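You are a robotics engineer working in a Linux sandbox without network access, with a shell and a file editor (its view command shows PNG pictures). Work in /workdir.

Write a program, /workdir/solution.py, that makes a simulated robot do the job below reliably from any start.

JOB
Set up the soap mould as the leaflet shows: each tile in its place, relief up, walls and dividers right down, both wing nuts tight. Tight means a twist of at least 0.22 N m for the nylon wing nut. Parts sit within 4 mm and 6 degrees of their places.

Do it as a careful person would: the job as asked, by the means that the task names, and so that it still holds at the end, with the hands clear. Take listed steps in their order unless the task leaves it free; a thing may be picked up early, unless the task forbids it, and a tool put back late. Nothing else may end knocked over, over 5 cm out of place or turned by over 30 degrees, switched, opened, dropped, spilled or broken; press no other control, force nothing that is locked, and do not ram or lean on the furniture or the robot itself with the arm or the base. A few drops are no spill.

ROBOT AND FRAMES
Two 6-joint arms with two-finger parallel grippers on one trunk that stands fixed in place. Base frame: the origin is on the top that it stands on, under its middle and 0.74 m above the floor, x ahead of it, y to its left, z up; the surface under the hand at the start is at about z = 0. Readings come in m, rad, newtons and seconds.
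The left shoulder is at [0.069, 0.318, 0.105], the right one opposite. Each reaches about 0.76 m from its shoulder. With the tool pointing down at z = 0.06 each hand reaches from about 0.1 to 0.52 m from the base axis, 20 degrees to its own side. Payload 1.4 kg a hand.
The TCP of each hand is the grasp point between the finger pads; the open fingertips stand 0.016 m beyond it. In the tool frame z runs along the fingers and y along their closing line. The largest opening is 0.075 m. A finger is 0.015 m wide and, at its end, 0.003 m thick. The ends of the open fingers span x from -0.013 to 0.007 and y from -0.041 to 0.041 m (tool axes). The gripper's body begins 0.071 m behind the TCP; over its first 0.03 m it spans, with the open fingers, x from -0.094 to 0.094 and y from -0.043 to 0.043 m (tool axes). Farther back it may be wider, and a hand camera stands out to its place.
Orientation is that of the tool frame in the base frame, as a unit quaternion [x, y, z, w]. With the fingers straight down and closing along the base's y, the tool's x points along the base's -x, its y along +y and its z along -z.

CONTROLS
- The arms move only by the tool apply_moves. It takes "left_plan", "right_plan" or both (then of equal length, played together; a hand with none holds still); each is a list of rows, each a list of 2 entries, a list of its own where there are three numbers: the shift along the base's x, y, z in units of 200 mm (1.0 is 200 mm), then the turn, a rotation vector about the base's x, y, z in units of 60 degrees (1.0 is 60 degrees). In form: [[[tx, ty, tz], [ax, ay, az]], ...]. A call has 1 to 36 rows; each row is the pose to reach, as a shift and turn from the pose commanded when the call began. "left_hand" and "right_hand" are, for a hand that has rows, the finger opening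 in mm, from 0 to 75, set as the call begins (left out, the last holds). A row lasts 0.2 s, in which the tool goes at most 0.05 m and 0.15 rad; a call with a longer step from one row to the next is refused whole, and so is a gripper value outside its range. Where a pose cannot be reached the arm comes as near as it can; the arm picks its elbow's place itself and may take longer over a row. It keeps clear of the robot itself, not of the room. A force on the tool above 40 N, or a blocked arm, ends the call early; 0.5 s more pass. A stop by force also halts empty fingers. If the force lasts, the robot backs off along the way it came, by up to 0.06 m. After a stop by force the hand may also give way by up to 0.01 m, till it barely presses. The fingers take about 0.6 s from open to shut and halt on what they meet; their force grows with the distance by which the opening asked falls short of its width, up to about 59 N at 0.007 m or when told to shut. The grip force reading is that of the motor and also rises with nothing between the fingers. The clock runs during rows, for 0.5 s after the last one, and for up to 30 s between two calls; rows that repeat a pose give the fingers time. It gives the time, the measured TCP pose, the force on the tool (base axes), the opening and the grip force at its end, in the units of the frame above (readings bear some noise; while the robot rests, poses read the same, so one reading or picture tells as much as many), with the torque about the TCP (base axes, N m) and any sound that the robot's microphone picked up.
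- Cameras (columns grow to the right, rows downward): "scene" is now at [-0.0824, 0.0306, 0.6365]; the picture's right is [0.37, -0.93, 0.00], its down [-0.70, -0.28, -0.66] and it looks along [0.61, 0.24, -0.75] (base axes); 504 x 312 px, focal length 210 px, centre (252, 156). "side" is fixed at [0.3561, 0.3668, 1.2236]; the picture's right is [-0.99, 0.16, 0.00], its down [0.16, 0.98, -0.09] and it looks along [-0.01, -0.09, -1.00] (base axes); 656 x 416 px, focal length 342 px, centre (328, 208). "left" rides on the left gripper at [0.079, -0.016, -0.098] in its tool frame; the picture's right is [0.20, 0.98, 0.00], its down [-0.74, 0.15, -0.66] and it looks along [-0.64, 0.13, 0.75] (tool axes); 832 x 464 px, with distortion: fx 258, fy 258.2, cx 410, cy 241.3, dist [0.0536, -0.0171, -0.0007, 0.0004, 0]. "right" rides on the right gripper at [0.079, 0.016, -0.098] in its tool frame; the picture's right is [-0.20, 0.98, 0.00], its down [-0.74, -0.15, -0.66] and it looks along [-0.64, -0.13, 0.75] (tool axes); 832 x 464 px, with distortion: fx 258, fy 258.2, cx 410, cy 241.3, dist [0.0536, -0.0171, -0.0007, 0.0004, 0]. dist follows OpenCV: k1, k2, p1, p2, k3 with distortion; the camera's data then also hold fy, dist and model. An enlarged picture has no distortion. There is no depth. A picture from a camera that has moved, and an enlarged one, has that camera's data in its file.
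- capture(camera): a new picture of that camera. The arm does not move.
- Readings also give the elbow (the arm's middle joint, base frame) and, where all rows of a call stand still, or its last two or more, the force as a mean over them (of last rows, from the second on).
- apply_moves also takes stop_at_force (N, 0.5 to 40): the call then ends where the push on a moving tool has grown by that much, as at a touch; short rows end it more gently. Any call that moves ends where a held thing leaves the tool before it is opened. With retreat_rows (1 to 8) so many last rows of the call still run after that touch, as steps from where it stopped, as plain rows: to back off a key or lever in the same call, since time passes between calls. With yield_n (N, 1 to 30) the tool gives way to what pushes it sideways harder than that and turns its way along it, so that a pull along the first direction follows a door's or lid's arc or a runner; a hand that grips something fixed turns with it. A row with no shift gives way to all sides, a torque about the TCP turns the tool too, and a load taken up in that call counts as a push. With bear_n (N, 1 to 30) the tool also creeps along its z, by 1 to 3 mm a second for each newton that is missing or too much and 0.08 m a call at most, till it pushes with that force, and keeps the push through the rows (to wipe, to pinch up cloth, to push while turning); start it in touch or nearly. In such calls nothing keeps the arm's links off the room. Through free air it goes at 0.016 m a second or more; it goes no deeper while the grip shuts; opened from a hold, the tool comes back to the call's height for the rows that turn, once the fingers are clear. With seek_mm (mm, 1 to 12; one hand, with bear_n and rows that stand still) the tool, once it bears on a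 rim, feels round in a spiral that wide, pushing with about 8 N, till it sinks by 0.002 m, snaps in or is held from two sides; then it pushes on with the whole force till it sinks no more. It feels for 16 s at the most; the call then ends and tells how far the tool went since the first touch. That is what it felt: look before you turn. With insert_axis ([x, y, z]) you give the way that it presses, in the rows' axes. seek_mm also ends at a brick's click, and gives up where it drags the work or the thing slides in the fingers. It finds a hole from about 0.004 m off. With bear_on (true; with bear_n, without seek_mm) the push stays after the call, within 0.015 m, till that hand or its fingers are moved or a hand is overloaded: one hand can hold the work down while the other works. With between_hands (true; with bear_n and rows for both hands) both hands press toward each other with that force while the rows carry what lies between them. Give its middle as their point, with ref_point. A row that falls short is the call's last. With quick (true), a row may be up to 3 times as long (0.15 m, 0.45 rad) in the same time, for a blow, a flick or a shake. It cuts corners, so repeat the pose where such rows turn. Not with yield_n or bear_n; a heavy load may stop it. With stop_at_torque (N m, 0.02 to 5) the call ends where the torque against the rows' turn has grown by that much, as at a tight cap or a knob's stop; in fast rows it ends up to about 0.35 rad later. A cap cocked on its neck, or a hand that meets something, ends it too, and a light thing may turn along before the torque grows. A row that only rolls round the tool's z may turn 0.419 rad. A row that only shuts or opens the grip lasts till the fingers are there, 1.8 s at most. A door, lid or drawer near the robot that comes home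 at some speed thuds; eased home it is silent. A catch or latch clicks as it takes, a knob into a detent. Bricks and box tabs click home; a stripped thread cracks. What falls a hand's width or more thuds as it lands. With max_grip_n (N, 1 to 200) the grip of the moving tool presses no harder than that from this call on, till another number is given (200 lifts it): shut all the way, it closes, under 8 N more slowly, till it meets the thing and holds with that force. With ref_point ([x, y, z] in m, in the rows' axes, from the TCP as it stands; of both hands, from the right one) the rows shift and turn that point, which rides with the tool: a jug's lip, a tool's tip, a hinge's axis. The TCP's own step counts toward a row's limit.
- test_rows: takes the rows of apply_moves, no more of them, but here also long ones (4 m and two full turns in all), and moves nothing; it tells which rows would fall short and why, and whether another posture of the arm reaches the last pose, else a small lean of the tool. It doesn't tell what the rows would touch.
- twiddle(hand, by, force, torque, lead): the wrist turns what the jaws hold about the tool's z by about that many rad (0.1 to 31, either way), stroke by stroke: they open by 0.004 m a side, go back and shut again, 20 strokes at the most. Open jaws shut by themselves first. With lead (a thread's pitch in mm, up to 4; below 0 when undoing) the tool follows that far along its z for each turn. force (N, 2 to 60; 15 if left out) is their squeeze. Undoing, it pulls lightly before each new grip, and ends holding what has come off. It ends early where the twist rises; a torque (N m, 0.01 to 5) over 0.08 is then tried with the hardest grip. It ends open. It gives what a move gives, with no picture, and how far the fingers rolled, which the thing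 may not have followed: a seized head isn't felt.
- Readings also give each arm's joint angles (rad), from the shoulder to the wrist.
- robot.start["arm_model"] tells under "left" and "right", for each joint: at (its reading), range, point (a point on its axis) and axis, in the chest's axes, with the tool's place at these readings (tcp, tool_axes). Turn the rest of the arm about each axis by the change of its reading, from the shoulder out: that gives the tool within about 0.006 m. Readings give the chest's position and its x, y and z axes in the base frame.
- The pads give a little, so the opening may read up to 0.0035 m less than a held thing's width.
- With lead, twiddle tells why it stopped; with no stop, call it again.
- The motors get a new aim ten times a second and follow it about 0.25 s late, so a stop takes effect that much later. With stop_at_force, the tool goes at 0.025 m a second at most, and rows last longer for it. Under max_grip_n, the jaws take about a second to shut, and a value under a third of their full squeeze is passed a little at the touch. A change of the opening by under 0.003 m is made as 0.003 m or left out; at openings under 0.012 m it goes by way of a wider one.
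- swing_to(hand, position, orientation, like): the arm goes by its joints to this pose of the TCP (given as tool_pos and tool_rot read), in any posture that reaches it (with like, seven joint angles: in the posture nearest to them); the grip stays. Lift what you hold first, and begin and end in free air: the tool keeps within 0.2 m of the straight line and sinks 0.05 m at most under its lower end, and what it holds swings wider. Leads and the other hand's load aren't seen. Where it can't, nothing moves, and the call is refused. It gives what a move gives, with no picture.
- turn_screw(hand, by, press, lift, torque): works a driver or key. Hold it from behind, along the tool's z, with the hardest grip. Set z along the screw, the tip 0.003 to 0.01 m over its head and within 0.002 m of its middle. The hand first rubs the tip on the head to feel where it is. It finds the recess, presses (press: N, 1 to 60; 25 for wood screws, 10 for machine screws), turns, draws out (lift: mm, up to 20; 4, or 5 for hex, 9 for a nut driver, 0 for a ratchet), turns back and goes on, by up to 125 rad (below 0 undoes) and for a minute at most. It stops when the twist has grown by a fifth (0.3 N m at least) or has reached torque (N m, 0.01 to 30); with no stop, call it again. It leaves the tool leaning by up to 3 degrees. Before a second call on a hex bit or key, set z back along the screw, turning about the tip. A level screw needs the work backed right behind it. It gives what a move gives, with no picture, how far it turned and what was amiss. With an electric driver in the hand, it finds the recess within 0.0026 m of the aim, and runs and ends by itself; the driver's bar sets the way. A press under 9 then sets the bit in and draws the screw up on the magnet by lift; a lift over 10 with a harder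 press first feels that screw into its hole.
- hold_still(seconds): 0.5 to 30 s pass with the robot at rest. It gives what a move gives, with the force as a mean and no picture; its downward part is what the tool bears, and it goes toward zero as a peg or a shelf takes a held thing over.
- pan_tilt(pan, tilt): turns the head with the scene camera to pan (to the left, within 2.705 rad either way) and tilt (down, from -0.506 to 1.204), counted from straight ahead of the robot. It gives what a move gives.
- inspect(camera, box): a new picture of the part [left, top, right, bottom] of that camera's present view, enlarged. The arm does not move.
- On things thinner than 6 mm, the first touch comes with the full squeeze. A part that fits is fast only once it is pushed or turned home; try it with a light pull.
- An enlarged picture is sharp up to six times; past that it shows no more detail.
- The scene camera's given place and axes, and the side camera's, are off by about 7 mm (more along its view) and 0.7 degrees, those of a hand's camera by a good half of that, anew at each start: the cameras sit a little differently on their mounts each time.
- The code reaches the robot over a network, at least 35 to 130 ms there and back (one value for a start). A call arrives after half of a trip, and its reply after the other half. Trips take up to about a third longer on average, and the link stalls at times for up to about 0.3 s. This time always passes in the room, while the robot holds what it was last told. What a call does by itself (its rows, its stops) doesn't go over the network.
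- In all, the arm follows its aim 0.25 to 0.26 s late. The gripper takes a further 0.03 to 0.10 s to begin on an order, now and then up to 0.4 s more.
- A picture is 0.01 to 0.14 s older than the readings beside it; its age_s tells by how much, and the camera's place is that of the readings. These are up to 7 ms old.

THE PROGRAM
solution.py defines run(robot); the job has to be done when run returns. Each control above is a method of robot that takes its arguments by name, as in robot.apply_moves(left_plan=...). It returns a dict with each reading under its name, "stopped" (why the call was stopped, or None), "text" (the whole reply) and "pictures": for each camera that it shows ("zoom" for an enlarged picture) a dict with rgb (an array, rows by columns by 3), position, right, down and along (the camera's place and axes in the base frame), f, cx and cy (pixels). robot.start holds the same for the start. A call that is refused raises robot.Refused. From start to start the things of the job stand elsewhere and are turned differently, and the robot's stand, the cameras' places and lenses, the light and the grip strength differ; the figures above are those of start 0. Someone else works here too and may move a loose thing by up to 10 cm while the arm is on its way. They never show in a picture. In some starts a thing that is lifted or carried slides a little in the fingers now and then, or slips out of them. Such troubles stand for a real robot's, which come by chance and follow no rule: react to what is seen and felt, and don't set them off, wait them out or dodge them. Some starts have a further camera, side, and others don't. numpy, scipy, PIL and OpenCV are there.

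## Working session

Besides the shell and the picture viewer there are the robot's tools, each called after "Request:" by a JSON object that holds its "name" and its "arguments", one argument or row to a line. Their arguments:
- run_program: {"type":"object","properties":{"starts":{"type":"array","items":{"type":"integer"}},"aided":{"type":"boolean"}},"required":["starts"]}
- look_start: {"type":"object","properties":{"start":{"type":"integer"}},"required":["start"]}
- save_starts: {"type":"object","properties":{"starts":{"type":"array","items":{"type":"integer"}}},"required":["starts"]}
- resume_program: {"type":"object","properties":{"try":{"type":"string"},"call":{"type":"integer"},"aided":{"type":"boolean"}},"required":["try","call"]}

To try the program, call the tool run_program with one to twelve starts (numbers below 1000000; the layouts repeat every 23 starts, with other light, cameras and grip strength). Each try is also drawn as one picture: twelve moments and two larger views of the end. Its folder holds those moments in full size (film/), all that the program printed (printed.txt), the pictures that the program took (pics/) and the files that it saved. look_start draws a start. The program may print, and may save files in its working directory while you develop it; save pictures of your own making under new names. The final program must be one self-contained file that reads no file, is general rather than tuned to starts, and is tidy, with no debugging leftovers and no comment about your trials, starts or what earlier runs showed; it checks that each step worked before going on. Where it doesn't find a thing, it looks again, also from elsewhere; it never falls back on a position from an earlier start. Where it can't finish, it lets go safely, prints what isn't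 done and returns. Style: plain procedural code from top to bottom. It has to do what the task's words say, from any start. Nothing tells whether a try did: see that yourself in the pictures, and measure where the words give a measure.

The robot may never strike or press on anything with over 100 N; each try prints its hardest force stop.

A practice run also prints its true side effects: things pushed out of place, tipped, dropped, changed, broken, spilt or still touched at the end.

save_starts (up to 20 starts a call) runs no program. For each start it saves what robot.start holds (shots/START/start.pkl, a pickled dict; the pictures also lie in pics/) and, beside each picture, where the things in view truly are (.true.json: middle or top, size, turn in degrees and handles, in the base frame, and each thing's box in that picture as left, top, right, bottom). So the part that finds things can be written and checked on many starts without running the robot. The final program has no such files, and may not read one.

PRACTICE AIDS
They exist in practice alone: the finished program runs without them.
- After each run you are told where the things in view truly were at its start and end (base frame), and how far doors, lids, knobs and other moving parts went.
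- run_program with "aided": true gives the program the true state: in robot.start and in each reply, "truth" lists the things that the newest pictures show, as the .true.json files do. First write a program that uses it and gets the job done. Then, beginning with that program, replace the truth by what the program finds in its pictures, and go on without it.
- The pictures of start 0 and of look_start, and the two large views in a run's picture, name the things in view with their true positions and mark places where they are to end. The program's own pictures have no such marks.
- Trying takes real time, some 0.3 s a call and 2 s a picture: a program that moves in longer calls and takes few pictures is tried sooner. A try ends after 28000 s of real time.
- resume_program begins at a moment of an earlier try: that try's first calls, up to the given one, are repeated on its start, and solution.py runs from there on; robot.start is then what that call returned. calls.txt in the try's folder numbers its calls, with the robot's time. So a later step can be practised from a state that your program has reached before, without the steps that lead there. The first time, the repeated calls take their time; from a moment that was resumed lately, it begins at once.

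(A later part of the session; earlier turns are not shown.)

```bash
cd /workdir; cat src/1_geometry.py src/2_shapes.py
```

```text
"""Sets up the soap mould: tiles, side walls, end blocks, dividers, cleats and wing nuts, in the leaflet's order.

Parts are found by fitting their edges to the camera pictures. Part sizes are written in mm, all else is in m and rad.
"""
import cv2
import numpy as np
from scipy.optimize import least_squares
from scipy.spatial import ConvexHull
from scipy.spatial.transform import Rotation


# ---------------------------------------------------------------- poses

def rot(vector):
    return Rotation.from_rotvec(np.array(vector, float)).as_matrix()


def rotvec(R):
    return Rotation.from_matrix(np.array(R)).as_rotvec()


def about(axis, angle):
    angle, i, j = np.asarray(angle, float), (axis + 1) % 3, (axis + 2) % 3
    R = np.zeros(angle.shape + (3, 3))
    R[..., axis, axis] = 1
    R[..., i, i] = R[..., j, j] = np.cos(angle)
    R[..., j, i], R[..., i, j] = np.sin(angle), -np.sin(angle)
    return R


def rx(angle):
    return about(0, angle)


def ry(angle):
    return about(1, angle)


def rz(angle):
    return about(2, angle)


def pose(R=np.eye(3), p=(0, 0, 0)):
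    p = np.asarray(p, float)
    T = np.zeros(np.broadcast_shapes(R.shape[:-2], p.shape[:-1]) + (4, 4))
    T[..., :3, :3], T[..., :3, 3], T[..., 3, 3] = R, p, 1
    return T


def shift(x, y, z):
    return pose(p=(x, y, z))


def inv(T):
    return np.linalg.inv(T)


def apply(T, points):
    return np.asarray(points, float) @ T[:3, :3].T + T[:3, 3]


def nudged(T, d):
    return pose(rot(d[3:]) @ T[:3, :3], T[:3, 3] + d[:3])


def offset(A, B):
    """The shift and turn that take pose B to pose A."""
    return np.r_[A[:3, 3] - B[:3, 3], rotvec(A[:3, :3] @ B[:3, :3].T)]


def turned(T, R, centre):
    return pose(R, centre - R @ centre) @ T


def heading(T):
    return np.arctan2(T[1, 0], T[0, 0])


def norm(v):
    return np.linalg.norm(v, axis=-1)


# ---------------------------------------------------------------- the arms

SIDE = {"left": 1.0, "right": -1.0}
ARMS = list(SIDE)
DOWN = np.diag([-1.0, 1.0, -1.0])
Q_LOW = np.array([-2.583, -1.536, 0.035, -1.536, 0.035, -2.059])
Q_HIGH = np.array([3.019, 2.059, 3.054, 1.536, 3.107, 2.059])
Q_REST = np.array([-0.2, -0.6, 1.4, 0.9, np.pi / 2, 0.0])
SHOULDER, UPPER, FORE, FORE_BEND, WRIST = 0.1048, 0.264, np.hypot(0.245, 0.06), np.arctan2(0.06, 0.245), 0.074
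TCP_FROM_WRIST = np.array([0.044, 0.0, 0.1662])


def arm_foot(arm):
    return np.array([0.06, 0.3 * SIDE[arm], 0.0])


def forward(arm, q):
    """Tool poses for joint angles (the last axis of q)."""
    q, s = np.moveaxis(np.asarray(q, float), -1, 0), -SIDE[arm]
    a1, a2, a3 = q[1], q[1] + q[2] - FORE_BEND, q[1] + q[2] + q[3]
    r = 0.02 + UPPER * np.sin(a1) + FORE * np.sin(a2) + WRIST * np.sin(a3)
    z = SHOULDER + UPPER * np.cos(a1) + FORE * np.cos(a2) + WRIST * np.cos(a3)
    R = rz(s * q[0]) @ ry(a3 - np.pi) @ rx(-s * (q[4] - np.pi / 2)) @ rz(-s * q[5]) @ DOWN
    return pose(R, arm_foot(arm) + np.stack([r * np.cos(q[0]), s * r * np.sin(q[0]), z], -1) + R @ TCP_FROM_WRIST)


def links(arm, q):
    """The frames of the upper arm, the forearm and the wrist, each at the link's inner end with z along it."""
    upper = pose(rz(-SIDE[arm] * q[..., 0]), arm_foot(arm)) @ pose(ry(q[..., 1]), (0.02, 0, SHOULDER))
    fore = upper @ pose(ry(q[..., 2] - FORE_BEND), (0, 0, UPPER))
    return upper, fore, fore @ pose(ry(q[..., 3] + FORE_BEND), (0, 0, FORE))


def inverse(arm, T):
    """Elbow-up joint angles for tool poses, and how far (rad) each stays inside the arm's reach."""
    s = -SIDE[arm]
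    wrist = T[..., :3, 3] - T[..., :3, :3] @ TCP_FROM_WRIST - arm_foot(arm)
    yaw = np.arctan2(wrist[..., 1], wrist[..., 0])
    M = rz(-yaw) @ T[..., :3, :3] @ DOWN
    a3 = np.pi + np.arctan2(M[..., 0, 2], M[..., 2, 2])
    r = np.hypot(wrist[..., 0], wrist[..., 1]) - 0.02 - WRIST * np.sin(a3)
    z = wrist[..., 2] - SHOULDER - WRIST * np.cos(a3)
    cosine = (r * r + z * z - UPPER ** 2 - FORE ** 2) / (2 * UPPER * FORE)
    bend = np.arccos(np.clip(cosine, -1, 0.99))
    a1 = np.arctan2(r, z) - np.arctan2(FORE * np.sin(bend), UPPER + FORE * np.cos(bend))
    q = np.stack([s * yaw, a1, bend + FORE_BEND, a3 - a1 - bend - FORE_BEND,
                  np.pi / 2 + s * np.arcsin(np.clip(M[..., 1, 2], -1, 1)), -s * np.arctan2(M[..., 1, 0], M[..., 1, 1])], -1)
    return q, np.minimum((0.97 - cosine) * 1.5, (r - 0.06) * 5)


def sag(q):
    """How far the joints give under the arm's own weight."""
    none = 0 * q[..., 0]
    return 0.008 * np.stack([none, np.sin(q[..., 1]), none, np.sin(q[..., 1:4].sum(-1)), np.cos(q[..., 4]), none], -1)


def joints_for(job, arm, T):
    """The joint readings that truly bring the tool to the poses T, and their least margin to a limit."""
    q, margin = inverse(arm, inv(job["stand"][arm]) @ T)
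    q = q - sag(q) - job["joint_error"][arm]
    return q, np.minimum(margin, np.minimum(q - Q_LOW, Q_HIGH - q).min(-1))


def tool_for(job, arm, q):
    q = q + job["joint_error"][arm]
    return job["stand"][arm] @ forward(arm, q + sag(q))


# ---------------------------------------------------------------- shapes, made of convex solids

COLOURS = {"table": (150, 126, 95), "red": (150, 86, 66), "pine": (200, 163, 106), "white": (225, 228, 228),
           "pink": (228, 125, 175), "yellow": (235, 188, 45), "green": (62, 155, 80), "steel": (165, 168, 172),
           "hole": (42, 30, 22), "black": (68, 67, 69), "room": (150, 150, 150), "unknown": (128, 128, 128)}
MATERIALS = list(COLOURS)
ALBEDO = np.array(list(COLOURS.values()), float)


def cuboid(x0, x1, y0, y1, z0, z1):
    return [(x, y, z) for x in (x0, x1) for y in (y0, y1) for z in (z0, z1)]


def bevelled(x0, x1, y0, y1, z0, z1):
    (x0, x1), (y0, y1) = sorted((x0, x1)), sorted((y0, y1))
    return cuboid(x0, x1, y0, y1, z0, z1 - 3) + cuboid(x0 + 1.5, x1 - 1.5, y0 + 1.5, y1 - 1.5, z1, z1)[::2]


def ring(x, z, radius, n=12):
    return [(x + radius * np.cos(a), radius * np.sin(a), z) for a in np.arange(n) * 2 * np.pi / n]


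def bore(top, radius):
    return "hole", ring(0, top - 1, radius) + ring(0, top + 0.05, radius)


def shape(solids):
    """Packs (material, corners in mm) pairs into planes for ray casting, boxes and points along the edges."""
    planes, points, tangents = [], [], []
    for _, corners in solids:
        corners = np.array(corners, float) / 1000
        faces = ConvexHull(corners).equations
        faces = faces[np.unique(np.round(faces, 5) + 0.0, axis=0, return_index=True)[1]]
        on = (np.abs(corners @ faces[:, :3].T + faces[:, 3]) < 2e-6).astype(int)
        for i, j in zip(*np.nonzero(np.triu(on @ on.T >= 2, 1))):
            n = max(int(norm(corners[j] - corners[i]) / 0.001), 1)
            points.append(corners[i] + (np.arange(n)[:, None] + 0.5) / n * (corners[j] - corners[i]))
            tangents.append(np.tile((corners[j] - corners[i]) / n, (n, 1)))
        planes.append(faces)
    boxes = np.array([[np.min(corners, 0), np.max(corners, 0)] for _, corners in solids]) / 1000
    return {"planes": planes, "material": [MATERIALS.index(m) for m, _ in solids], "points": np.vstack(points),
            "tangents": np.vstack(tangents), "boxes": boxes, "box": np.array([boxes[:, 0].min(0), boxes[:, 1].max(0)])}


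FLOOR, CLEAT_TOP, STUD_TOP, STUD_X, GROOVE_X = 18, 82, 94, 122.8, 36.5


def base_solids():
    solids = [("red", cuboid(-152, 152, -78, 78, 6, FLOOR)), ("unknown", cuboid(-152, 152, -78, 78, 0, 6))]
    for k in (-1, 1):
        x = k * STUD_X
        solids += [("red", bevelled(-152, 152, k * 78, k * 66.3, FLOOR, FLOOR + 9)),
                   ("red", bevelled(k * 152, k * 140.6, -66.3, 66.3, FLOOR, FLOOR + 9)),
                   ("steel", ring(x, 79, 3) + ring(x, STUD_TOP - 1, 3) + ring(x, STUD_TOP, 2)),
                   ("unknown", ring(x, FLOOR, 3, 6) + ring(x, 79, 3, 6))]
        solids += [("pine", bevelled(x - 22, x + 22, k * 16.5, k * 36.5, FLOOR, FLOOR + 6)) for x in (-73, 0, 73)]
    return solids


def between_grooves(half_length, half_groove):
    a, b = GROOVE_X - half_groove, GROOVE_X + half_groove
    return [(-half_length, -b), (-a, a), (b, half_length)]


def finger_solids(k):
    def section(z, back, thickness):
        return [(x, k * y, z) for x in (back, 7.5) for y in (0.3, thickness + 0.3)]
    return [section(16, -5, 2.8) + section(-12.7, -27.6, 7.8), section(-12.7, -27.6, 7.8) + section(-60, -48, 27.6)]


WING = [(6.5, 1.6), (13.2, 4.2), (19, 12.2), (19, 19.2), (14.3, 21), (6, 11.1)]
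SHAPES = {
    "base": shape(base_solids()),
    "leaf": shape([("green", cuboid(-33.5, 33.5, -23.5, 23.5, 0, 12.3))]),
    "sun": shape([("yellow", cuboid(-33.5, 33.5, -23.5, 23.5, 0, 12.3))]),
    "flower": shape([("pink", cuboid(-33.5, 33.5, -23.5, 23.5, 0, 12.3))]),
    "wall": shape([("pine", cuboid(-140, 140, -2, 7, 0, 50))]
                  + [("pine", cuboid(a, b, -7, -2, 0, 50)) for a, b in between_grooves(140, 2.9)]
                  + [("hole", cuboid(x - 2.9, x + 2.9, -6.7, -2, 0.5, 49.5)) for x in (-GROOVE_X, GROOVE_X)]),
    "block": shape([("pine", cuboid(-10, 15, -51, 51, 0, 50)), bore(50, 3.75), ("hole", cuboid(-14.7, -10, -2.9, 2.9, 0.5, 49.5))]
                   + [("pine", cuboid(-15, -10, k * 2.9, k * 51, 0, 50)) for k in (-1, 1)]),
    "long divider": shape([("white", cuboid(-111.5, 111.5, -2, 2, 0, 25))]
                          + [("white", cuboid(a, b, -2, 2, 25, 50)) for a, b in between_grooves(111.5, 2.7)]),
    "short divider": shape([("white", cuboid(-55.5, 55.5, -2, 2, 25, 50))]
                           + [("white", cuboid(k * 2.7, k * 55.5, -2, 2, 0, 25)) for k in (-1, 1)]),
    "cleat": shape([("red", cuboid(-15, 15, -78, 78, 10, 24)), bore(24, 3.85)]
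                   + [("red", cuboid(-15, 15, k * 68, k * 78, 0, 10)) for k in (-1, 1)]),
    "nut": shape([("black", ring(0, 0, 7.3, 16) + ring(0, 10.8, 7.3, 16)), bore(10.8, 3.7)]
                 + [("black", [(k * x, y, z) for x, z in WING for y in (-2, 2)]) for k in (-1, 1)]),
}
TILES = ("leaf", "sun", "flower")
FINGERS = {k: shape(list(zip(("black", "unknown"), finger_solids(k)))) for k in (-1, 1)}
FINGER_MASKS = {k: shape([("unknown", [(x + np.sign(x) * 1.2, y + k * (1 if abs(y) > 1 else -1), z + 1.2) for x, y, z in corners])
                          for corners in finger_solids(k)]) for k in (-1, 1)}
HAND_MASK = shape([("unknown", cuboid(-82, 12, -68, 68, -110, -56)), ("unknown", cuboid(-88, 0, -45, 45, -270, -110)),
                   ("unknown", cuboid(60, 105, -38, 38, -125, -78)), ("unknown", cuboid(0, 65, -22, 22, -150, -105))])
LINK_MASK = shape([("unknown", cuboid(-58, 58, -48, 48, -45, 300))])
WRIST_MASK = shape([("unknown", cuboid(-92, 35, -36, 36, 35, 108))])
RACKS = {kind: shape([("table", cuboid(-half, half, -28, 28, -5, 15))]) for kind, half in (("long divider", 116), ("short divider", 60))}


def place_on_base(x, y, z, yaw):
    return pose(rz(yaw), np.array([x, y, z]) / 1000)


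# The leaflet's steps. Each lists (kind, pose on the base); the tile pattern looks the same from either long side.
# A nut is listed where it rests on its stud before the thread takes.
STEPS = [
    [(kind, place_on_base(k * x, k * 26.5, FLOOR, 0)) for k in (-1, 1) for x, kind in zip((-73, 0, 73), TILES)],
    [("wall", place_on_base(0, 59, FLOOR, 0)), ("wall", place_on_base(0, -59, FLOOR, np.pi))],
    [("block", place_on_base(STUD_X, 0, FLOOR, 0)), ("block", place_on_base(-STUD_X, 0, FLOOR, np.pi))],
    [("long divider", place_on_base(0, 0, FLOOR, 0))],
    [("short divider", place_on_base(k * GROOVE_X, 0, FLOOR, np.pi / 2)) for k in (-1, 1)],
    [("cleat", place_on_base(k * STUD_X, 0, CLEAT_TOP - 24, 0)) for k in (-1, 1)],
    [("nut", place_on_base(k * STUD_X, 0, CLEAT_TOP + 6, 0)) for k in (-1, 1)],
]

# The heights over its seat at which a part meets an edge of the mould and may catch.
CATCHES = {**dict.fromkeys(TILES, (0.006,)), "wall": (0.013, 0.008), "block": (0.076, 0.05, 0.013), "long divider": (0.05, 0.013),
           "short divider": (0.05, 0.025, 0.013), "cleat": (0.026, 0.01), "nut": (0.006,)}
ENTRY = {kind: heights[0] for kind, heights in CATCHES.items()}


def middle(kind):
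    return SHAPES[kind]["box"].mean(0)


def alike(kind):
    """The turns that leave a part looking the same."""
    half_turn = ry(np.pi) if kind == "wall" else rx(np.pi) if kind == "block" else rz(np.pi)
    return [np.eye(4), turned(np.eye(4), half_turn, middle(kind))]


def resting(kind, R, x=0.0, y=0.0):
    """The pose of a part that is turned by R and lies on the bench with its middle over x, y."""
    centre = R @ middle(kind)
    return pose(R, [x - centre[0], y - centre[1], -(SHAPES[kind]["points"] @ R[2]).min()])


def rest_turns(kind):
    """The ways in which a part can lie on the bench, the usual one first."""
    if kind == "nut":
        return [rx(np.pi / 2) @ rz(roll) for roll in (0.26, -0.26, 0)] + [np.eye(3)]
    over = {"wall": [rx(np.pi / 2), rx(-np.pi / 2)], "block": [ry(np.pi / 2), ry(-np.pi / 2)], "cleat": [ry(np.pi / 2), ry(np.pi)],
            "long divider": [rx(np.pi / 2)], "short divider": [rx(np.pi / 2)], "base": []}
    return [np.eye(3)] + over.get(kind, [rx(np.pi)])


def levelled(kind, T):
    """The nearest pose in which the part rests on the bench, and how far (m, at its ends) T is from that."""
    ups = np.array([(R @ turn[:3, :3])[2] for R in rest_turns(kind) for turn in alike(kind)])
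    up = T[:3, :3] @ ups[np.argmax(ups @ T[2, :3])]
    flat = resting(kind, rot(np.cross(up, [0, 0, 1]) / np.sinc(np.arccos(min(up[2], 1)) / np.pi)) @ T[:3, :3], *apply(T, middle(kind))[:2])
    return flat, apart(kind, T, flat)


def lies_flat(kind, T):
    return kind == "nut" and abs(T[2, 2]) < 0.5


def corners_of(box):
    return np.array(cuboid(*box.T.ravel()))


def apart(kind, A, B):
    """The farthest that a corner of a part lies from where it would be in another pose."""
    corners = corners_of(SHAPES[kind]["box"])
    return norm(apply(A, corners) - apply(B, corners)).max()


def nearest_alike(kind, goal, T):
    return min((goal @ turn for turn in alike(kind)), key=lambda A: apart(kind, A, T))
```

```bash
cd /workdir; cat src/3_vision.py
```

```text
# ---------------------------------------------------------------- fitting shapes to pictures

OPPONENT = np.array([[0.33, 0.33, 0.33], [2.5, -2.5, 0.0], [0.0, 2.0, -2.0]], np.float32)


def opponent(rgb):
    """Brightness, red against green and green against blue, on a log scale."""
    return np.log(rgb + 10).astype(np.float32) @ OPPONENT.T


def camera_pose(picture):
    R = np.array([picture["right"], picture["down"], picture["along"]]).T
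    return pose(Rotation.from_matrix(R).as_matrix(), picture["position"])


def make_view(picture, body, mount):
    """A picture whose camera sits at mount on the named body."""
    return {"rgb": cv2.GaussianBlur(picture["rgb"].astype(np.float32), (0, 0), 0.6), "f": picture["f"],
            "centre": np.array([picture["cx"], picture["cy"]]) - 0.5, "size": np.array(picture["rgb"].shape[1::-1]),
            "body": body, "mount": mount, "reported": camera_pose(picture)}


def project(view, points):
    return view["centre"] + view["f"] * points[..., :2] / np.maximum(points[..., 2:], 1e-3)


def rays_of(view, camera, uv):
    return np.c_[(uv - view["centre"]) / view["f"], np.ones(len(uv))] @ camera[:3, :3].T


def sample(image, uv):
    flat = uv.reshape(-1, 2).astype(np.float32)
    padded = np.vstack([flat, np.zeros((1024 - len(flat) % 1024, 2), np.float32)]).reshape(-1, 1024, 2)
    out = cv2.remap(image, padded, None, cv2.INTER_LINEAR, borderMode=cv2.BORDER_REPLICATE)
    return out.reshape(-1, *image.shape[2:])[:len(flat)].reshape(uv.shape[:-1] + image.shape[2:])


def cast(origin, rays, placed):
    """The first hit of each ray: its depth, material and surface normal. placed holds (name, shape, pose)."""
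    depth = np.where(rays[:, 2] < -1e-6, -origin[2] / np.minimum(rays[:, 2], -1e-6), 9.0)
    material = np.where(depth < 2, MATERIALS.index("table"), MATERIALS.index("room"))
    normal = np.tile([0.0, 0.0, 1.0], (len(rays), 1))
    depth = depth * 1.1 + 0.01
    for _, solid, T in placed:
        o, d = (origin - T[:3, 3]) @ T[:3, :3], rays @ T[:3, :3] + 1e-12
        a, b = (solid["box"][0] - 1e-4 - o) / d, (solid["box"][1] + 1e-4 - o) / d
        near = np.nonzero(np.maximum(np.minimum(a, b).max(1), 0) < np.maximum(a, b).min(1))[0]
        for faces, m in zip(solid["planes"], solid["material"] if len(near) else []):
            slope = faces[:, :3] @ d[near].T + 1e-15
            t = -(faces[:, :3] @ o + faces[:, 3])[:, None] / slope
            t_in = np.where(slope < 0, t, -9)
            enter = t_in.max(0)
            hit = (enter < np.where(slope > 0, t, 9).min(0)) & (enter > 0) & (enter < depth[near])
            k = near[hit]
            depth[k], material[k], normal[k] = enter[hit], m, faces[t_in[:, hit].argmax(0), :3] @ T[:3, :3].T
    return depth, material, normal


def visible_edges(view, scene, poses, wanted, spacing):
    """Edge points of the wanted bodies that show in a view, each with the colour step expected across it.

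    scene holds (name of a body, shape, the shape's pose on that body)."""
    camera, scene = poses[view["body"]] @ view["mount"], scene + view.get("only here", [])
    placed = [(name, solid, poses[name] @ local) for name, solid, local in scene]
    found = [np.zeros((0, 9))]
    for k, (name, solid, T) in enumerate(placed):
        if name in wanted and set(solid["material"]) != {MATERIALS.index("unknown")}:
            M = inv(camera) @ T
            points = apply(M, solid["points"])
            uv = project(view, points)
            step = project(view, points + solid["tangents"] @ M[:3, :3].T) - uv
            length = norm(step) + 1e-9
            keep = np.nonzero((points[:, 2] > 0.02) & (uv > 4).all(1) & (uv < view["size"] - 5).all(1))[0]
            keep = keep[np.diff(np.floor(np.cumsum(length[keep]) / spacing), prepend=0) > 0]
            found.append(np.c_[np.full(len(keep), k), apply(scene[k][2], solid["points"][keep]), uv[keep],
                               step[keep, ::-1] * [1, -1] / length[keep, None], points[keep, 2]])
    found = np.vstack(found)
    found = found[cast(camera[:3, 3], rays_of(view, camera, found[:, 4:6]), placed)[0] > found[:, 8] - 0.0008]
    uv, across, n = found[:, 4:6], found[:, 6:8], len(found)
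    depth, material, normal = cast(camera[:3, 3], rays_of(view, camera, np.vstack([uv - across, uv + across])), placed)
    up = normal[:, 2]
    colour = opponent(ALBEDO[material] * (0.52 + 0.48 * up * np.abs(up).clip(0.5) * np.where(up > 0, 1, 0.4))[:, None])
    change, known = colour[n:] - colour[:n], material != MATERIALS.index("unknown")
    black = material == MATERIALS.index("black")
    keep = (norm(change) > 0.2) & known[:n] & known[n:] & ~(black[:n] & black[n:])
    keep &= np.minimum(depth[:n], depth[n:]) > found[:, 8] - 0.012
    found = found[keep]
    return {"body": np.array([scene[int(k)][0] for k in found[:, 0]], str), "point": found[:, 1:4],
            "uv": found[:, 4:6], "across": found[:, 6:8], "change": change[keep]}


def edge_candidates(view, edges, reach):
    """Up to three places along each edge's normal where the picture changes in the expected way, and how well."""
    t = np.arange(-int(reach) - 3, int(reach) + 4)
    across = edges["across"]
    line = edges["uv"][:, None] + t[None, :, None] * across[:, None]
    profile = sum(sample(view["rgb"], line + k * (across[:, None, ::-1] * [1, -1])) for k in (-1.5, 0, 1.5)) / 3
    colour = opponent(profile)
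    step = colour[:, 4:] - colour[:, :-4] + colour[:, 3:-1] - colour[:, 1:-3]
    size = norm(edges["change"])[:, None]
    agree = np.einsum("ntc,nc->nt", step, edges["change"] / size)
    quality = np.clip(agree / 1.8 / np.minimum(size, 0.9), 0, 1) * np.clip(1.5 * agree / (norm(step) + 1e-6), 0, 1)
    by_shade_alone = norm(edges["change"][:, 1:])[:, None] < 0.35
    quality = np.maximum(quality, by_shade_alone * np.clip(norm(step) - 0.15, 0, 0.25))
    slope = norm(profile[:, 3:-1] - profile[:, 1:-3])
    a, b, c = slope[:, :-2], slope[:, 1:-1], slope[:, 2:]
    quality = np.where((b >= a) & (b > c) & (b > 4) & (quality[:, 1:-1] > 0.12), quality[:, 1:-1], 0)
    at = t[3:-3] + 0.5 * (a - c) / np.minimum(a - 2 * b + c, -1e-6) + (edges["uv"] * across).sum(1, keepdims=True)
    best = np.argsort(-quality, axis=1)[:, :3]
    return np.take_along_axis(at, best, 1), np.take_along_axis(quality, best, 1)


def edge_points(edges, poses):
    world = np.zeros_like(edges["point"])
    for name in set(edges["body"]):
        k = edges["body"] == name
        world[k] = apply(poses[name], edges["point"][k])
    return world


def edge_residuals(view, edges, poses, free, width):
    """Each edge point's gap (pixels) to its best candidate, its weight, and how the free bodies change the gap."""
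    camera = poses[view["body"]] @ view["mount"]
    world, across = edge_points(edges, poses), edges["across"]
    points = apply(inv(camera), world)
    gaps = (project(view, points) * across).sum(1, keepdims=True) - edges["at"]
    merit = edges["quality"] * np.clip(1 - (gaps / width) ** 2, 0, 1) ** 2
    best = merit.argmax(1)[:, None]
    push = view["f"] / points[:, 2:] * np.c_[across, -(across * points[:, :2]).sum(1) / points[:, 2]] @ camera[:3, :3].T
    J = np.zeros((len(gaps), 6 * len(free)))
    for i, name in enumerate(free):
        sign = (edges["body"] == name) - float(view["body"] == name)
        k = np.nonzero(sign)[0]
        J[k, 6 * i:6 * i + 6] = sign[k, None] * np.c_[push[k], np.cross(world[k] - poses[name][:3, 3], push[k])]
    return np.take_along_axis(gaps, best, 1)[:, 0], np.take_along_axis(merit, best, 1)[:, 0], J


def prior(body, parent, nominal, mm, degrees, frame=None):
    """Says that a body lies at nominal on its parent, give or take a shift and a turn in a frame on that parent."""
    sigma = np.r_[np.broadcast_to(mm, 3) / 1000, np.radians(np.broadcast_to(degrees, 3))]
    return {"body": body, "parent": parent, "nominal": nominal, "sigma": sigma, "frame": pose(p=nominal[:3, 3]) if frame is None else frame}


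def lever(arm_of_lever):
    """Takes a shift and turn to the shift and turn of a point that lies so far off."""
    L = np.eye(6)
    L[:3, 3:] = np.cross(arm_of_lever, np.eye(3))
    return L


def prior_terms(priors, poses, free):
    H, g = 1e-6 * np.eye(6 * len(free)), np.zeros(6 * len(free))
    for p in priors:
        T, P = poses[p["body"]], poses[p["parent"]] if p["parent"] else np.eye(4)
        frame = P @ p["frame"]
        A = np.kron(np.eye(2), frame[:3, :3].T) / p["sigma"][:, None] @ lever(frame[:3, 3] - (P @ p["nominal"])[:3, 3])
        J = np.zeros((6, 6 * len(free)))
        J[:, 6 * free.index(p["body"]):][:, :6] = A
        if p["parent"] in free:
            J[:, 6 * free.index(p["parent"]):][:, :6] = -A @ lever(T[:3, 3] - P[:3, 3])
        H += J.T @ J
        g += J.T @ A @ offset(T, P @ p["nominal"])
    return H, g


def fit(views, scene, poses, priors, wanted, reaches=(8, 4, 3), spacing=5.0):
    """Moves the bodies that have a prior till the wanted edges meet the pictures' edges.

    Gives the poses, each wanted body's share of edge points found and their number, and each moved body's covariance."""
    poses, free = dict(poses), [p["body"] for p in priors]
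    for reach in reaches:
        seen = [(view, visible_edges(view, scene, poses, wanted, spacing)) for view in views]
        seen = [(view, edges) for view, edges in seen if len(edges["uv"])]
        for view, edges in seen:
            edges["at"], edges["quality"] = edge_candidates(view, edges, reach)
        for width in np.linspace(1.6, 0.6, 4) * reach:
            H, g = prior_terms(priors, poses, free)
            for view, edges in seen:
                gap, weight, J = edge_residuals(view, edges, poses, free, width)
                weight = weight / max(width / 2.5, 1) ** 2
                H += J.T @ (J * weight[:, None])
                g += J.T @ (gap * weight)
            for name, d in zip(free, -np.linalg.solve(H, g).reshape(-1, 6)):
                poses[name] = nudged(poses[name], d)
    found, count = dict.fromkeys(wanted, 0), dict.fromkeys(wanted, 0)
    for view, edges in seen:
        gap, weight, _ = edge_residuals(view, edges, poses, [], 2.5)
        for name, good in zip(edges["body"], (weight > 0.1) & (np.abs(gap) < 1.3)):
            found[name], count[name] = found[name] + good, count[name] + 1
    covariance = np.linalg.inv(H)
    return {"poses": poses, "share": {name: found[name] / (count[name] + 3) for name in wanted}, "count": count,
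            "covariance": {name: covariance[6 * i:6 * i + 6, 6 * i:6 * i + 6] for i, name in enumerate(free)}}


def gradient_maps(view, blur):
    if ("maps", blur) not in view:
        scale = max(blur / 1.5, 1)
        colour = opponent(cv2.resize(view["rgb"], None, fx=1 / scale, fy=1 / scale, interpolation=cv2.INTER_AREA))
        g = np.stack([cv2.Sobel(colour, cv2.CV_32F, 1, 0), cv2.Sobel(colour, cv2.CV_32F, 0, 1)]) / 4
        g /= np.sqrt((g ** 2).sum((0, 3), keepdims=True) + 0.25 ** 2)
        view["maps", blur] = [cv2.GaussianBlur(half, (0, 0), min(blur / scale, 1.2)) for half in g], scale
    return view["maps", blur]


def search(views, scene, poses, moved, wanted, mm, degrees, frame=None):
    """A coarse search: moves some bodies together, by about so much in the given frame, to where the edges fit best."""
    rng = np.random.default_rng(0)
    frame = pose(p=poses[moved[0]][:3, 3]) if frame is None else frame
    axes, centre = frame[:3, :3], frame[:3, 3]
    spread = np.r_[np.broadcast_to(mm, 3) / 1000, np.radians(np.broadcast_to(degrees, 3))]
    seen = []
    for view in views:
        edges = visible_edges(view, scene, poses, wanted, 6.0)
        k = np.nonzero(np.isin(edges["body"], moved) != (view["body"] in moved))[0]
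        k = rng.permutation(k)[:260 // len(views)]
        if len(k):
            way = edges["change"][k] / norm(edges["change"][k])[:, None]
            seen.append((view, edge_points(edges, poses)[k] - centre, edges["across"][k], way))
    if not seen:
        return dict(poses)

    def places(d, view, points):
        R, moves = rot(d[:, 3:] @ axes.T), d[:, None, :3] @ axes.T
        camera = poses[view["body"]] @ view["mount"]
        points = (points - moves) @ R if view["body"] in moved else points @ R.transpose(0, 2, 1) + moves
        return project(view, (points + centre - camera[:3, 3]) @ camera[:3, :3])

    d = np.vstack([np.zeros(6), rng.normal(size=(1200, 6)) * spread])
    stray = max(np.median(norm(places(d[:50], view, points) - places(d[:1], view, points))) for view, points, _, _ in seen)
    for blur in [b for b in (12, 8, 5, 3) if b < stray / 2.2] + [2, 1.5]:
        score = -0.004 * ((d / (spread + 1e-9)) ** 2).sum(1) * sum(len(points) for _, points, _, _ in seen)
        for view, points, across, way in seen:
            (gx, gy), scale = gradient_maps(view, blur)
            uv = places(d, view, points)
            at = (uv + 0.5) / scale - 0.5
            answer = ((sample(gx, at) * across[:, :1] + sample(gy, at) * across[:, 1:]) * way).sum(2)
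            score += (np.maximum(answer, -0.05) * ((uv > 0) & (uv < view["size"])).all(2)).sum(1)
        best = d[np.argsort(-score)[:20]]
        step = spread * min(0.45, blur / stray) * rng.uniform(0.3, 1.3, (600, 1))
        d = np.vstack([best, np.repeat(best, 30, 0) + rng.normal(size=(600, 6)) * step])
    M = pose(p=axes @ best[0, :3]) @ turned(np.eye(4), rot(axes @ best[0, 3:]), centre)
    return {name: M @ T if name in moved else T for name, T in poses.items()}
```

```bash
cd /workdir; cat src/4_planning.py
```

```text
# ---------------------------------------------------------------- keeping clear of things

def grid(xs, ys, zs, radius):
    return np.array([(x, y, z, radius) for x in xs for y in ys for z in zs], float) / 1000


def finger_balls():
    """Balls (x, y, z, radius) that cover a finger; y counts outward from its pad."""
    balls = []
    for z in (15.5, 13, 10, 7, 4, 1, -2.5, -6, -10):
        back, thickness = -5 - 0.79 * (16 - z), 3.1 + 0.174 * (16 - z)
        balls.append(grid(np.linspace(back + 0.5, 7, int((7 - back) / 5) + 2), (0.8, thickness - 0.5), [z], 0.5))
    for z, back, thickness in ((-16, -30, 9), (-23, -34, 12), (-31, -40, 15), (-39, -48, 19), (-47, -58, 23), (-55, -72, 27)):
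        balls.append(grid(np.linspace(back + 3, 5, int((7 - back) / 9) + 2), (3.5, thickness - 3), [z], 4.5))
    return np.vstack(balls)


FINGER_BALLS = finger_balls()
PALM_BALLS = np.vstack([grid(np.linspace(-80, -6, 5), np.linspace(-42, 42, 5), [-80], 17),
                        grid([-44], [0], (-120, -160, -200, -240), 50), grid((15, 35, 55), (-8, 8), [-122], 16)])
FOREARM_BALLS, WRIST_BALLS = grid([0], [0], (0, 70, 130, 190, 252), 48), grid((-58, -30, 0), [0], [74], 36)


def hand_balls(arm, opening):
    camera = grid([83], [-16 * SIDE[arm]], [-103], 25)
    return np.vstack([(FINGER_BALLS + [0, opening / 2, 0, 0]) * [1, k, 1, 1] for k in (-1, 1)] + [PALM_BALLS, camera])


def part_balls(kind, in_hand):
    low, high = SHAPES[kind]["box"] * 1000
    balls = grid(*[np.linspace(a, b, int((b - a) / 12) + 2) for a, b in zip(low, high)], 0)
    balls[:, :3] = apply(in_hand, balls[:, :3])
    return balls


def block_at(T, box):
    """An obstacle: the box (low corner, high corner) in the frame T."""
    box = np.asarray(box, float)
    T, half = T @ pose(p=box.mean(0)), (box[1] - box[0]) / 2
    extent = np.abs(T[:3, :3]) @ half
    return T, half, T[:3, 3] - extent, T[:3, 3] + extent


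ROBOT_BLOCKS = ([block_at(pose(ry(-0.31), (-0.006, 0, 0.15)), [[-0.08, -0.035, -0.05], [0, 0.035, 0.55]]),
                 block_at(pose(), [[-0.05, -0.04, 0], [0.025, 0.04, 0.115]]), block_at(pose(), [[-0.05, -0.055, 0], [0.055, 0.055, 0.04]])]
                + [block_at(pose(p=arm_foot(arm)), box) for arm in ARMS
                   for box in ([[-0.05, -0.05, 0], [0.06, 0.05, 0.15]], [[-0.04, -0.1, 0], [0.04, 0.1, 0.022]])])
BENCH, CELL = np.array([[0.03, -0.72], [0.78, 0.92]]), 0.004
UNSEEN = block_at(pose(), [[0.12, -1, 0], [1, 1, 0.085]])


def free_of_clutter(clutter, xy):
    """How far each point lies from the bench's edges and from the things on it that are not part of the job."""
    return sample(clutter, (xy - BENCH[0])[..., ::-1] / CELL)


def obstacles(job, without=()):
    blocks = ROBOT_BLOCKS + job["walls"] + [block_at(T, solid["box"]) for solid, T in job["racks"]] + [UNSEEN] * (not job["calibrated"])
    for name, T in job["poses"].items():
        if name not in without:
            solid = SHAPES[job["kind"][name]]
            blocks = blocks + [block_at(T, box) for box in (solid["boxes"] if name == "base" else [solid["box"]])]
    return {"blocks": blocks, "clutter": job["clutter"]}


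def clearance(poses, balls, around, most=0.04, bench=True):
    """For each pose, the least gap between the balls that it carries and the bench or the obstacles."""
    points = balls[:, :3] @ poses[:, :3, :3].transpose(0, 2, 1) + poses[:, None, :3, 3]
    radius, height = np.broadcast_to(balls[:, 3], points.shape[:2]), points[..., 2]
    gap = np.minimum((height - radius).min(1), most) if bench else np.full(len(poses), most)
    if "clutter" in around:
        beside = free_of_clutter(around["clutter"], points[..., :2]) + 0.3 * np.maximum(height - 0.08, 0)
        gap = np.minimum(gap, (np.maximum(beside, height - 0.32) - radius).min(1))
    low, high = (points - radius[..., None]).min(1) - most, (points + radius[..., None]).max(1) + most
    for T, half, block_low, block_high in around.get("blocks", []):
        near = np.nonzero((low < block_high).all(1) & (high > block_low).all(1))[0]
        if len(near):
            out = np.abs((points[near] - T[:3, 3]) @ T[:3, :3]) - half
            gap[near] = np.minimum(gap[near], (norm(np.maximum(out, 0)) + np.minimum(out.max(2), 0) - radius[near]).min(1))
    return gap


def room_for_arm(job, arm, q, around):
    _, fore, wrist = (job["stand"][arm] @ T for T in links(arm, q + job["joint_error"][arm]))
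    return np.minimum(clearance(fore, FOREARM_BALLS, around), clearance(wrist, WRIST_BALLS, around))


def route(job, arm, start, end, balls, around):
    """A list of joint angles from start to end that goes up, across and down again, and the room along it."""
    def rise(q, height):
        T = tool_for(job, arm, q)
        steps = np.arange(0.01, height - T[2, 3], 0.01)
        higher = joints_for(job, arm, pose(p=np.outer(steps, [0, 0, 1])) @ T)[0]
        return np.vstack([q, np.clip(higher, Q_LOW + 0.02, Q_HIGH - 0.02)])

    def across(a, b):
        return np.linspace(a, b, int(np.abs(b - a).max() / 0.035) + 2)

    best = None
    for height, drawn_in in ((0, 0), (0.07, 0), (0.11, 0), (0.15, 0), (0.19, 0), (0.24, 0), (0.19, 0.5), (0.24, 0.5), (0.3, 0), (0.3, 0.9)):
        up, down = rise(start, height), rise(end, height)[::-1]
        corners = [up[-1], down[0]]
        if drawn_in:
            corners[1:1] = [q + drawn_in * np.array([0, 1, 1, 0, 0, 0]) * ([0, -0.5, 1.9, 0, 0, 0] - q) for q in corners]
        path = np.vstack([up] + [across(a, b) for a, b in zip(corners, corners[1:])] + [down])
        tools = tool_for(job, arm, path)
        room = np.minimum(clearance(tools, balls, around), room_for_arm(job, arm, path, around))
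        gone = np.r_[0, np.cumsum(norm(np.diff(tools[:, :3, 3], axis=0)) + 0.1 * norm(np.diff(path[:, 3:], axis=0)))]
        wanted = np.minimum(0.02, np.minimum(room[0] - 0.002 + 0.2 * gone, room[-1] - 0.002 + 0.2 * (gone[-1] - gone)))
        lack = (wanted - room).max()
        if best is None or lack < best[0] - 0.001:
            best = lack, path, room
        if lack <= 0.001:
            break
    return best[1:]


# ---------------------------------------------------------------- grasps

def grasps_across(kind, axis, box, anchors, angles, least_area):
    """Tool poses in a part's frame that close along axis on the box (mm), the fingertips at the anchors."""
    box, found = np.array(box, float).reshape(3, 2).T / 1000, []
    pad = np.array([(x, 0, z) for z in np.arange(15, -20, -2.0) for x in np.arange(6.5, -5 - 0.79 * (16 - z), -2.0)]) / 1000
    closing, first = np.eye(3)[axis], np.eye(3)[2 if axis < 2 else 0]
    for sign in (-1, 1):
        for angle in angles:
            along = rot(closing * angle) @ -first
            R = np.c_[np.cross(sign * closing, along), sign * closing, along]
            for anchor in anchors(along):
                T = pose(R, np.array(anchor) / 1000 - R @ [0.001, 0, 0.016])
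                touch = apply(T, pad)
                touch = touch[((touch >= box[0]) & (touch <= box[1])).all(1)]
                if len(touch) * 4 >= least_area:
                    lever = touch.mean(0) - middle(kind)
                    lever[2] *= 0.3
                    span = max(SHAPES[kind]["box"][1] - SHAPES[kind]["box"][0])
                    cost = 100 / min(len(touch) * 4, 330) + (norm(lever) / (0.012 + 0.12 * span)) ** 2
                    found.append((T, box[1, axis] - box[0, axis], cost + 1.5 * (box[1, axis] - box[0, axis] > 0.06)))
    return found


def grasp_table(kind):
    def at(xs, ys, zs):
        return lambda along: [(x, y, z) for x in xs for y in ys for z in zs]

    def on_wings(along):
        (y, z), (way_y, way_z) = np.abs(along[1:]), np.sign(along[1:])
        if z > 0.88:
            return [[0, 0, 15.5] + 7.5 * along]
        return [(0, way_y * (6.3 - 6.2 * z), 15.5 + way_z * 6.2 * y * min(1, 2 * z))]

    angles = np.radians(np.arange(0, 360, 7.5 if kind == "nut" else 10))
    if kind in TILES:
        box = (-33.5, 33.5, -23.5, 23.5, 0, 13)
        ways = [(1, box, at((-18, 0, 18), [0], (3.8, 6.5, 9.2)), 70), (0, box, at([0], (-10, 0, 10), (3.8, 6.5, 9.2)), 70)]
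    elif kind == "wall":
        ways = [(1, (-140, 140, -7, 7, 0, 50), at((-85, -60, -18, 0, 18, 60, 85), [0], [25]), 150)]
    elif kind == "block":
        ways = [(0, (-15, 15, -51, 51, 0, 50), at([0], (-30, -15, 0, 15, 30), (18, 25, 32)), 150)]
    elif kind == "long divider":
        ways = [(1, (-111.5, 111.5, -2, 2, 0, 50), at((-70, -12, 0, 12, 70), [0], (18, 25, 32)), 150)]
    elif kind == "short divider":
        ways = [(1, (-55.5, 55.5, -2, 2, 0, 50), at((-36, -28, -20, -12, 12, 20, 28, 36), [0], (18, 27, 34)), 150)]
    elif kind == "cleat":
        ways = [(0, (-15, 15, -78, 78, 10, 24), at([0], (-60, -40, -20, 0, 20, 40, 60), (13, 16, 19)), 90)]
    else:
        ways = [(0, (-19, 19, -7, 7, 10, 21), on_wings, 20)]
    found = [g for axis, box, anchors, area in ways for g in grasps_across(kind, axis, box, anchors, angles, area)]
    tools, widths, costs = (np.array(column) for column in zip(*found))
    body = np.vstack([PALM_BALLS] + [hand_balls(arm, 0)[-1:] for arm in ARMS])
    free = clearance(tools, body, {"blocks": [block_at(pose(), SHAPES[kind]["box"])]}, bench=False) > 0.001
    return {"tool": tools[free], "width": widths[free], "cost": costs[free]}


GRASPS = {kind: grasp_table(kind) for kind in ENTRY}
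BACK_OFF = shift(0, 0, -0.045)


def room_for_hand(arm, tools, width, around):
    """The least gap that the hand, open by width, keeps on its way in to each tool pose."""
    return np.min([clearance(tools @ shift(0, 0, -back), hand_balls(arm, width), around, 0.012, False) for back in (0, 0.02, 0.045)], 0)


def jaws_for(arm, T, width, around):
    """How wide to open around a part: about halfway to its neighbours."""
    return min(width + np.clip(room_for_hand(arm, T[None], width, around)[0] * 1.5, 0.003, 0.018), 0.075)


def reach_cost(job, arm, tools, lift):
    """What it costs an arm to work at these tool poses and above them; infinite where it cannot."""
    margin = np.min([joints_for(job, arm, T)[1] for T in (tools, shift(0, 0, lift) @ tools, tools @ shift(0, 0, -0.025))], 0)
    lean = np.arccos(np.clip(-tools[..., 2, 2], -1, 1))
    return np.where((margin > 0.025) & (lean < 1.1), 0.1 / np.clip(margin + 0.02, 0.01, 0.3) + (lean / 0.6) ** 2, np.inf)


def roll_of(T):
    return np.arctan(T[2, 0] / T[2, 1])


def as_gripped(kind, T):
    """The pose that a part's grasps go by. A lying nut may have rolled onto a wing; the hand follows that slope only a little."""
    if not lies_flat(kind, T):
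        return T
    return pose(T[:3, :3] @ rz(-0.7 * roll_of(T)), np.r_[T[:2, 3], 0.0075 + 0.007 * abs(roll_of(T))])


def grasp_costs(job, name, T, around, seat=False, only=None):
    """The cost of each grasp (arms by grasps) for taking or leaving a part at the pose T."""
    kind = job["kind"][name]
    table = GRASPS[kind]
    tools = as_gripped(kind, T) @ table["tool"]
    costs = np.array([reach_cost(job, arm, tools, ENTRY[kind] + 0.008 if seat else 0.025) for arm in ARMS]) + table["cost"] / 2
    if only is not None:
        costs[~only] = np.inf
    for row, arm in zip(costs, ARMS):
        for width in np.unique(table["width"][np.isfinite(row)]):
            k = np.nonzero(np.isfinite(row) & (table["width"] == width))[0]
            room, over_bench = room_for_hand(arm, tools[k], width, around), clearance(tools[k], hand_balls(arm, width), {}, 0.004)
            room = np.minimum(room, room_for_arm(job, arm, joints_for(job, arm, tools[k])[0], around) - 0.006)
            cramped = (1 if seat else 3) * (1 - room / 0.012) ** 2 + 0.4 * (1 - over_bench / 0.004) ** 2
            row[k] += np.where(np.minimum(room, over_bench) > 0.0002, cramped, np.inf)
    return costs


def spots_for(job, name, around):
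    """Free places on the bench where a part can be put down: pairs of its pose when let go and its pose at rest."""
    kind = job["kind"][name]
    rests = [(np.eye(3), np.eye(3))]
    if kind == "nut":
        rests = [(rx(a), np.eye(3)) for a in np.radians([-15, 0, 15])] + [(rx(k * np.pi / 2),) * 2 for k in (1,)]
    places = [(x, y) for x in np.arange(0.14, 0.53, 0.035) for y in np.arange(-0.36, 0.5, 0.04)]
    shifts, spots = pose(p=np.c_[places, np.zeros(len(places))]), []
    balls = part_balls(kind, pose())
    for yaw in np.arange(12) * np.pi / 6:
        for held, rest in rests:
            held, rest = (shifts @ resting(kind, rz(yaw) @ R) for R in (held, rest))
            room = clearance(rest, balls, around, bench=False)
            spots += [(held[k], rest[k], 2 * (1 - room[k] / 0.04) ** 2) for k in np.nonzero(room > 0.014)[0]]
    spots = [spots[k] for k in np.random.default_rng(0).permutation(len(spots))[:900]]
    return [np.array(column) for column in zip(*spots)]


def seat_poses(job, kind, seat):
    turns = [pose(rz(a)) for a in np.arange(12) * np.pi / 6] if kind == "nut" else alike(kind)
    return [job["poses"]["base"] @ seat @ turn for turn in turns]


def seat_costs(job, name, seat, around):
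    goals = seat_poses(job, job["kind"][name], seat)
    return goals, np.array([grasp_costs(job, name, goal, around, seat=True) for goal in goals])


def plan_by_way_of_bench(job, name, taking, leaving, around):
    """The first of several moves that bring a part to its seat with new grips in between, or None."""
    kind = job["kind"][name]
    table = GRASPS[kind]
    spots = spots_for(job, name, around)
    if not spots:
        return None
    held, rest, cramped = spots
    useful = [np.argsort(np.where(np.isfinite(row), row, 99))[:min(np.isfinite(row).sum(), 25)] for row in np.vstack([taking, leaving])]
    for more in (0, 100):
        k = np.unique(np.concatenate(useful + [np.argsort(table["cost"] + np.random.default_rng(0).random(len(table["cost"])))[:more * 2]]))
        put, take = [], []
        for costs, poses in ((put, held), (take, rest)):
            tools = np.array([as_gripped(kind, T) for T in poses])[:, None] @ table["tool"][k]
            over_bench = {}
            for n, T in enumerate(poses):
                key = tuple(np.round(T[2], 4))
                if key not in over_bench:
                    over_bench[key] = clearance(tools[n], hand_balls("left", 0.05), {}) > 0.0002
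            clear = np.array([over_bench[tuple(np.round(T[2], 4))] for T in poses])
            costs += [np.where(clear, reach_cost(job, arm, tools, 0.025) + table["cost"][k] / 2, np.inf) for arm in ARMS]
        put, take = np.stack(put, 1), np.stack(take, 1)
        to_go = leaving[:, k]
        for hops in range(2, 5 if more else 3):
            onward = take + to_go
            total = (taking[:, k] + put).min((1, 2)) + onward.min((1, 2)) + cramped
            best = None
            for n in np.argsort(total)[:40]:
                if not np.isfinite(total[n]) or (best and best["cost"] < total[n] + 1.0):
                    break
                only = np.zeros(taking.shape, bool)
                only[:, k] = np.isfinite(onward[n])
                after = (grasp_costs(job, name, rest[n], around, only=only)[:, k] + to_go).min()
                first = taking + grasp_costs(job, name, held[n], around, only=np.isfinite(taking))
                cost = first.min() + after + cramped[n]
                if np.isfinite(cost) and (not best or cost < best["cost"]):
                    a, g = np.unravel_index(first.argmin(), first.shape)
                    best = {"name": name, "arm": ARMS[a], "grasp": g, "goal": held[n], "rest": rest[n], "seat": None, "cost": cost, "hops": hops}
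            if best:
                return best
            to_go = (put + (onward.min((1, 2)) + cramped)[:, None, None]).min(0)
    return None


def plan_move(job, names, seats):
    """The best next move for one of the named parts toward one of the seats (kind, pose on the base), or None."""
    options, known = [], {}
    for name in names:
        around = obstacles(job, [name])
        if job["held"]:
            taking = np.full((len(ARMS), len(GRASPS[job["kind"][name]]["cost"])), np.inf)
            taking[ARMS.index(job["held"]["arm"]), job["held"]["grasp"]] = 0
        else:
            taking = grasp_costs(job, name, job["poses"][name], around)
        for n, (kind, seat) in enumerate(seats):
            if kind == job["kind"][name]:
                if n not in known:
                    known[n] = seat_costs(job, name, seat, around)
                goals, leaving = known[n]
                total = taking + leaving
                k, a, g = np.unravel_index(total.argmin(), total.shape)
                plan = {"name": name, "arm": ARMS[a], "grasp": g, "goal": goals[k], "rest": goals[k], "seat": n, "cost": total.min(), "hops": 1}
                options.append((plan, taking, leaving.min(0), around))
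    options.sort(key=lambda option: (option[0]["cost"], option[1].min() + option[2].min()))
    if options and options[0][0]["cost"] < 9:
        return options[0][0]
    for plan, taking, leaving, around in options:
        if np.isfinite(taking.min() + leaving.min()):
            detour = plan_by_way_of_bench(job, plan["name"], taking, leaving, around)
            if detour and detour["cost"] / 2 + 2 < plan["cost"]:
                return detour
            if np.isfinite(plan["cost"]):
                return plan
    return None
```

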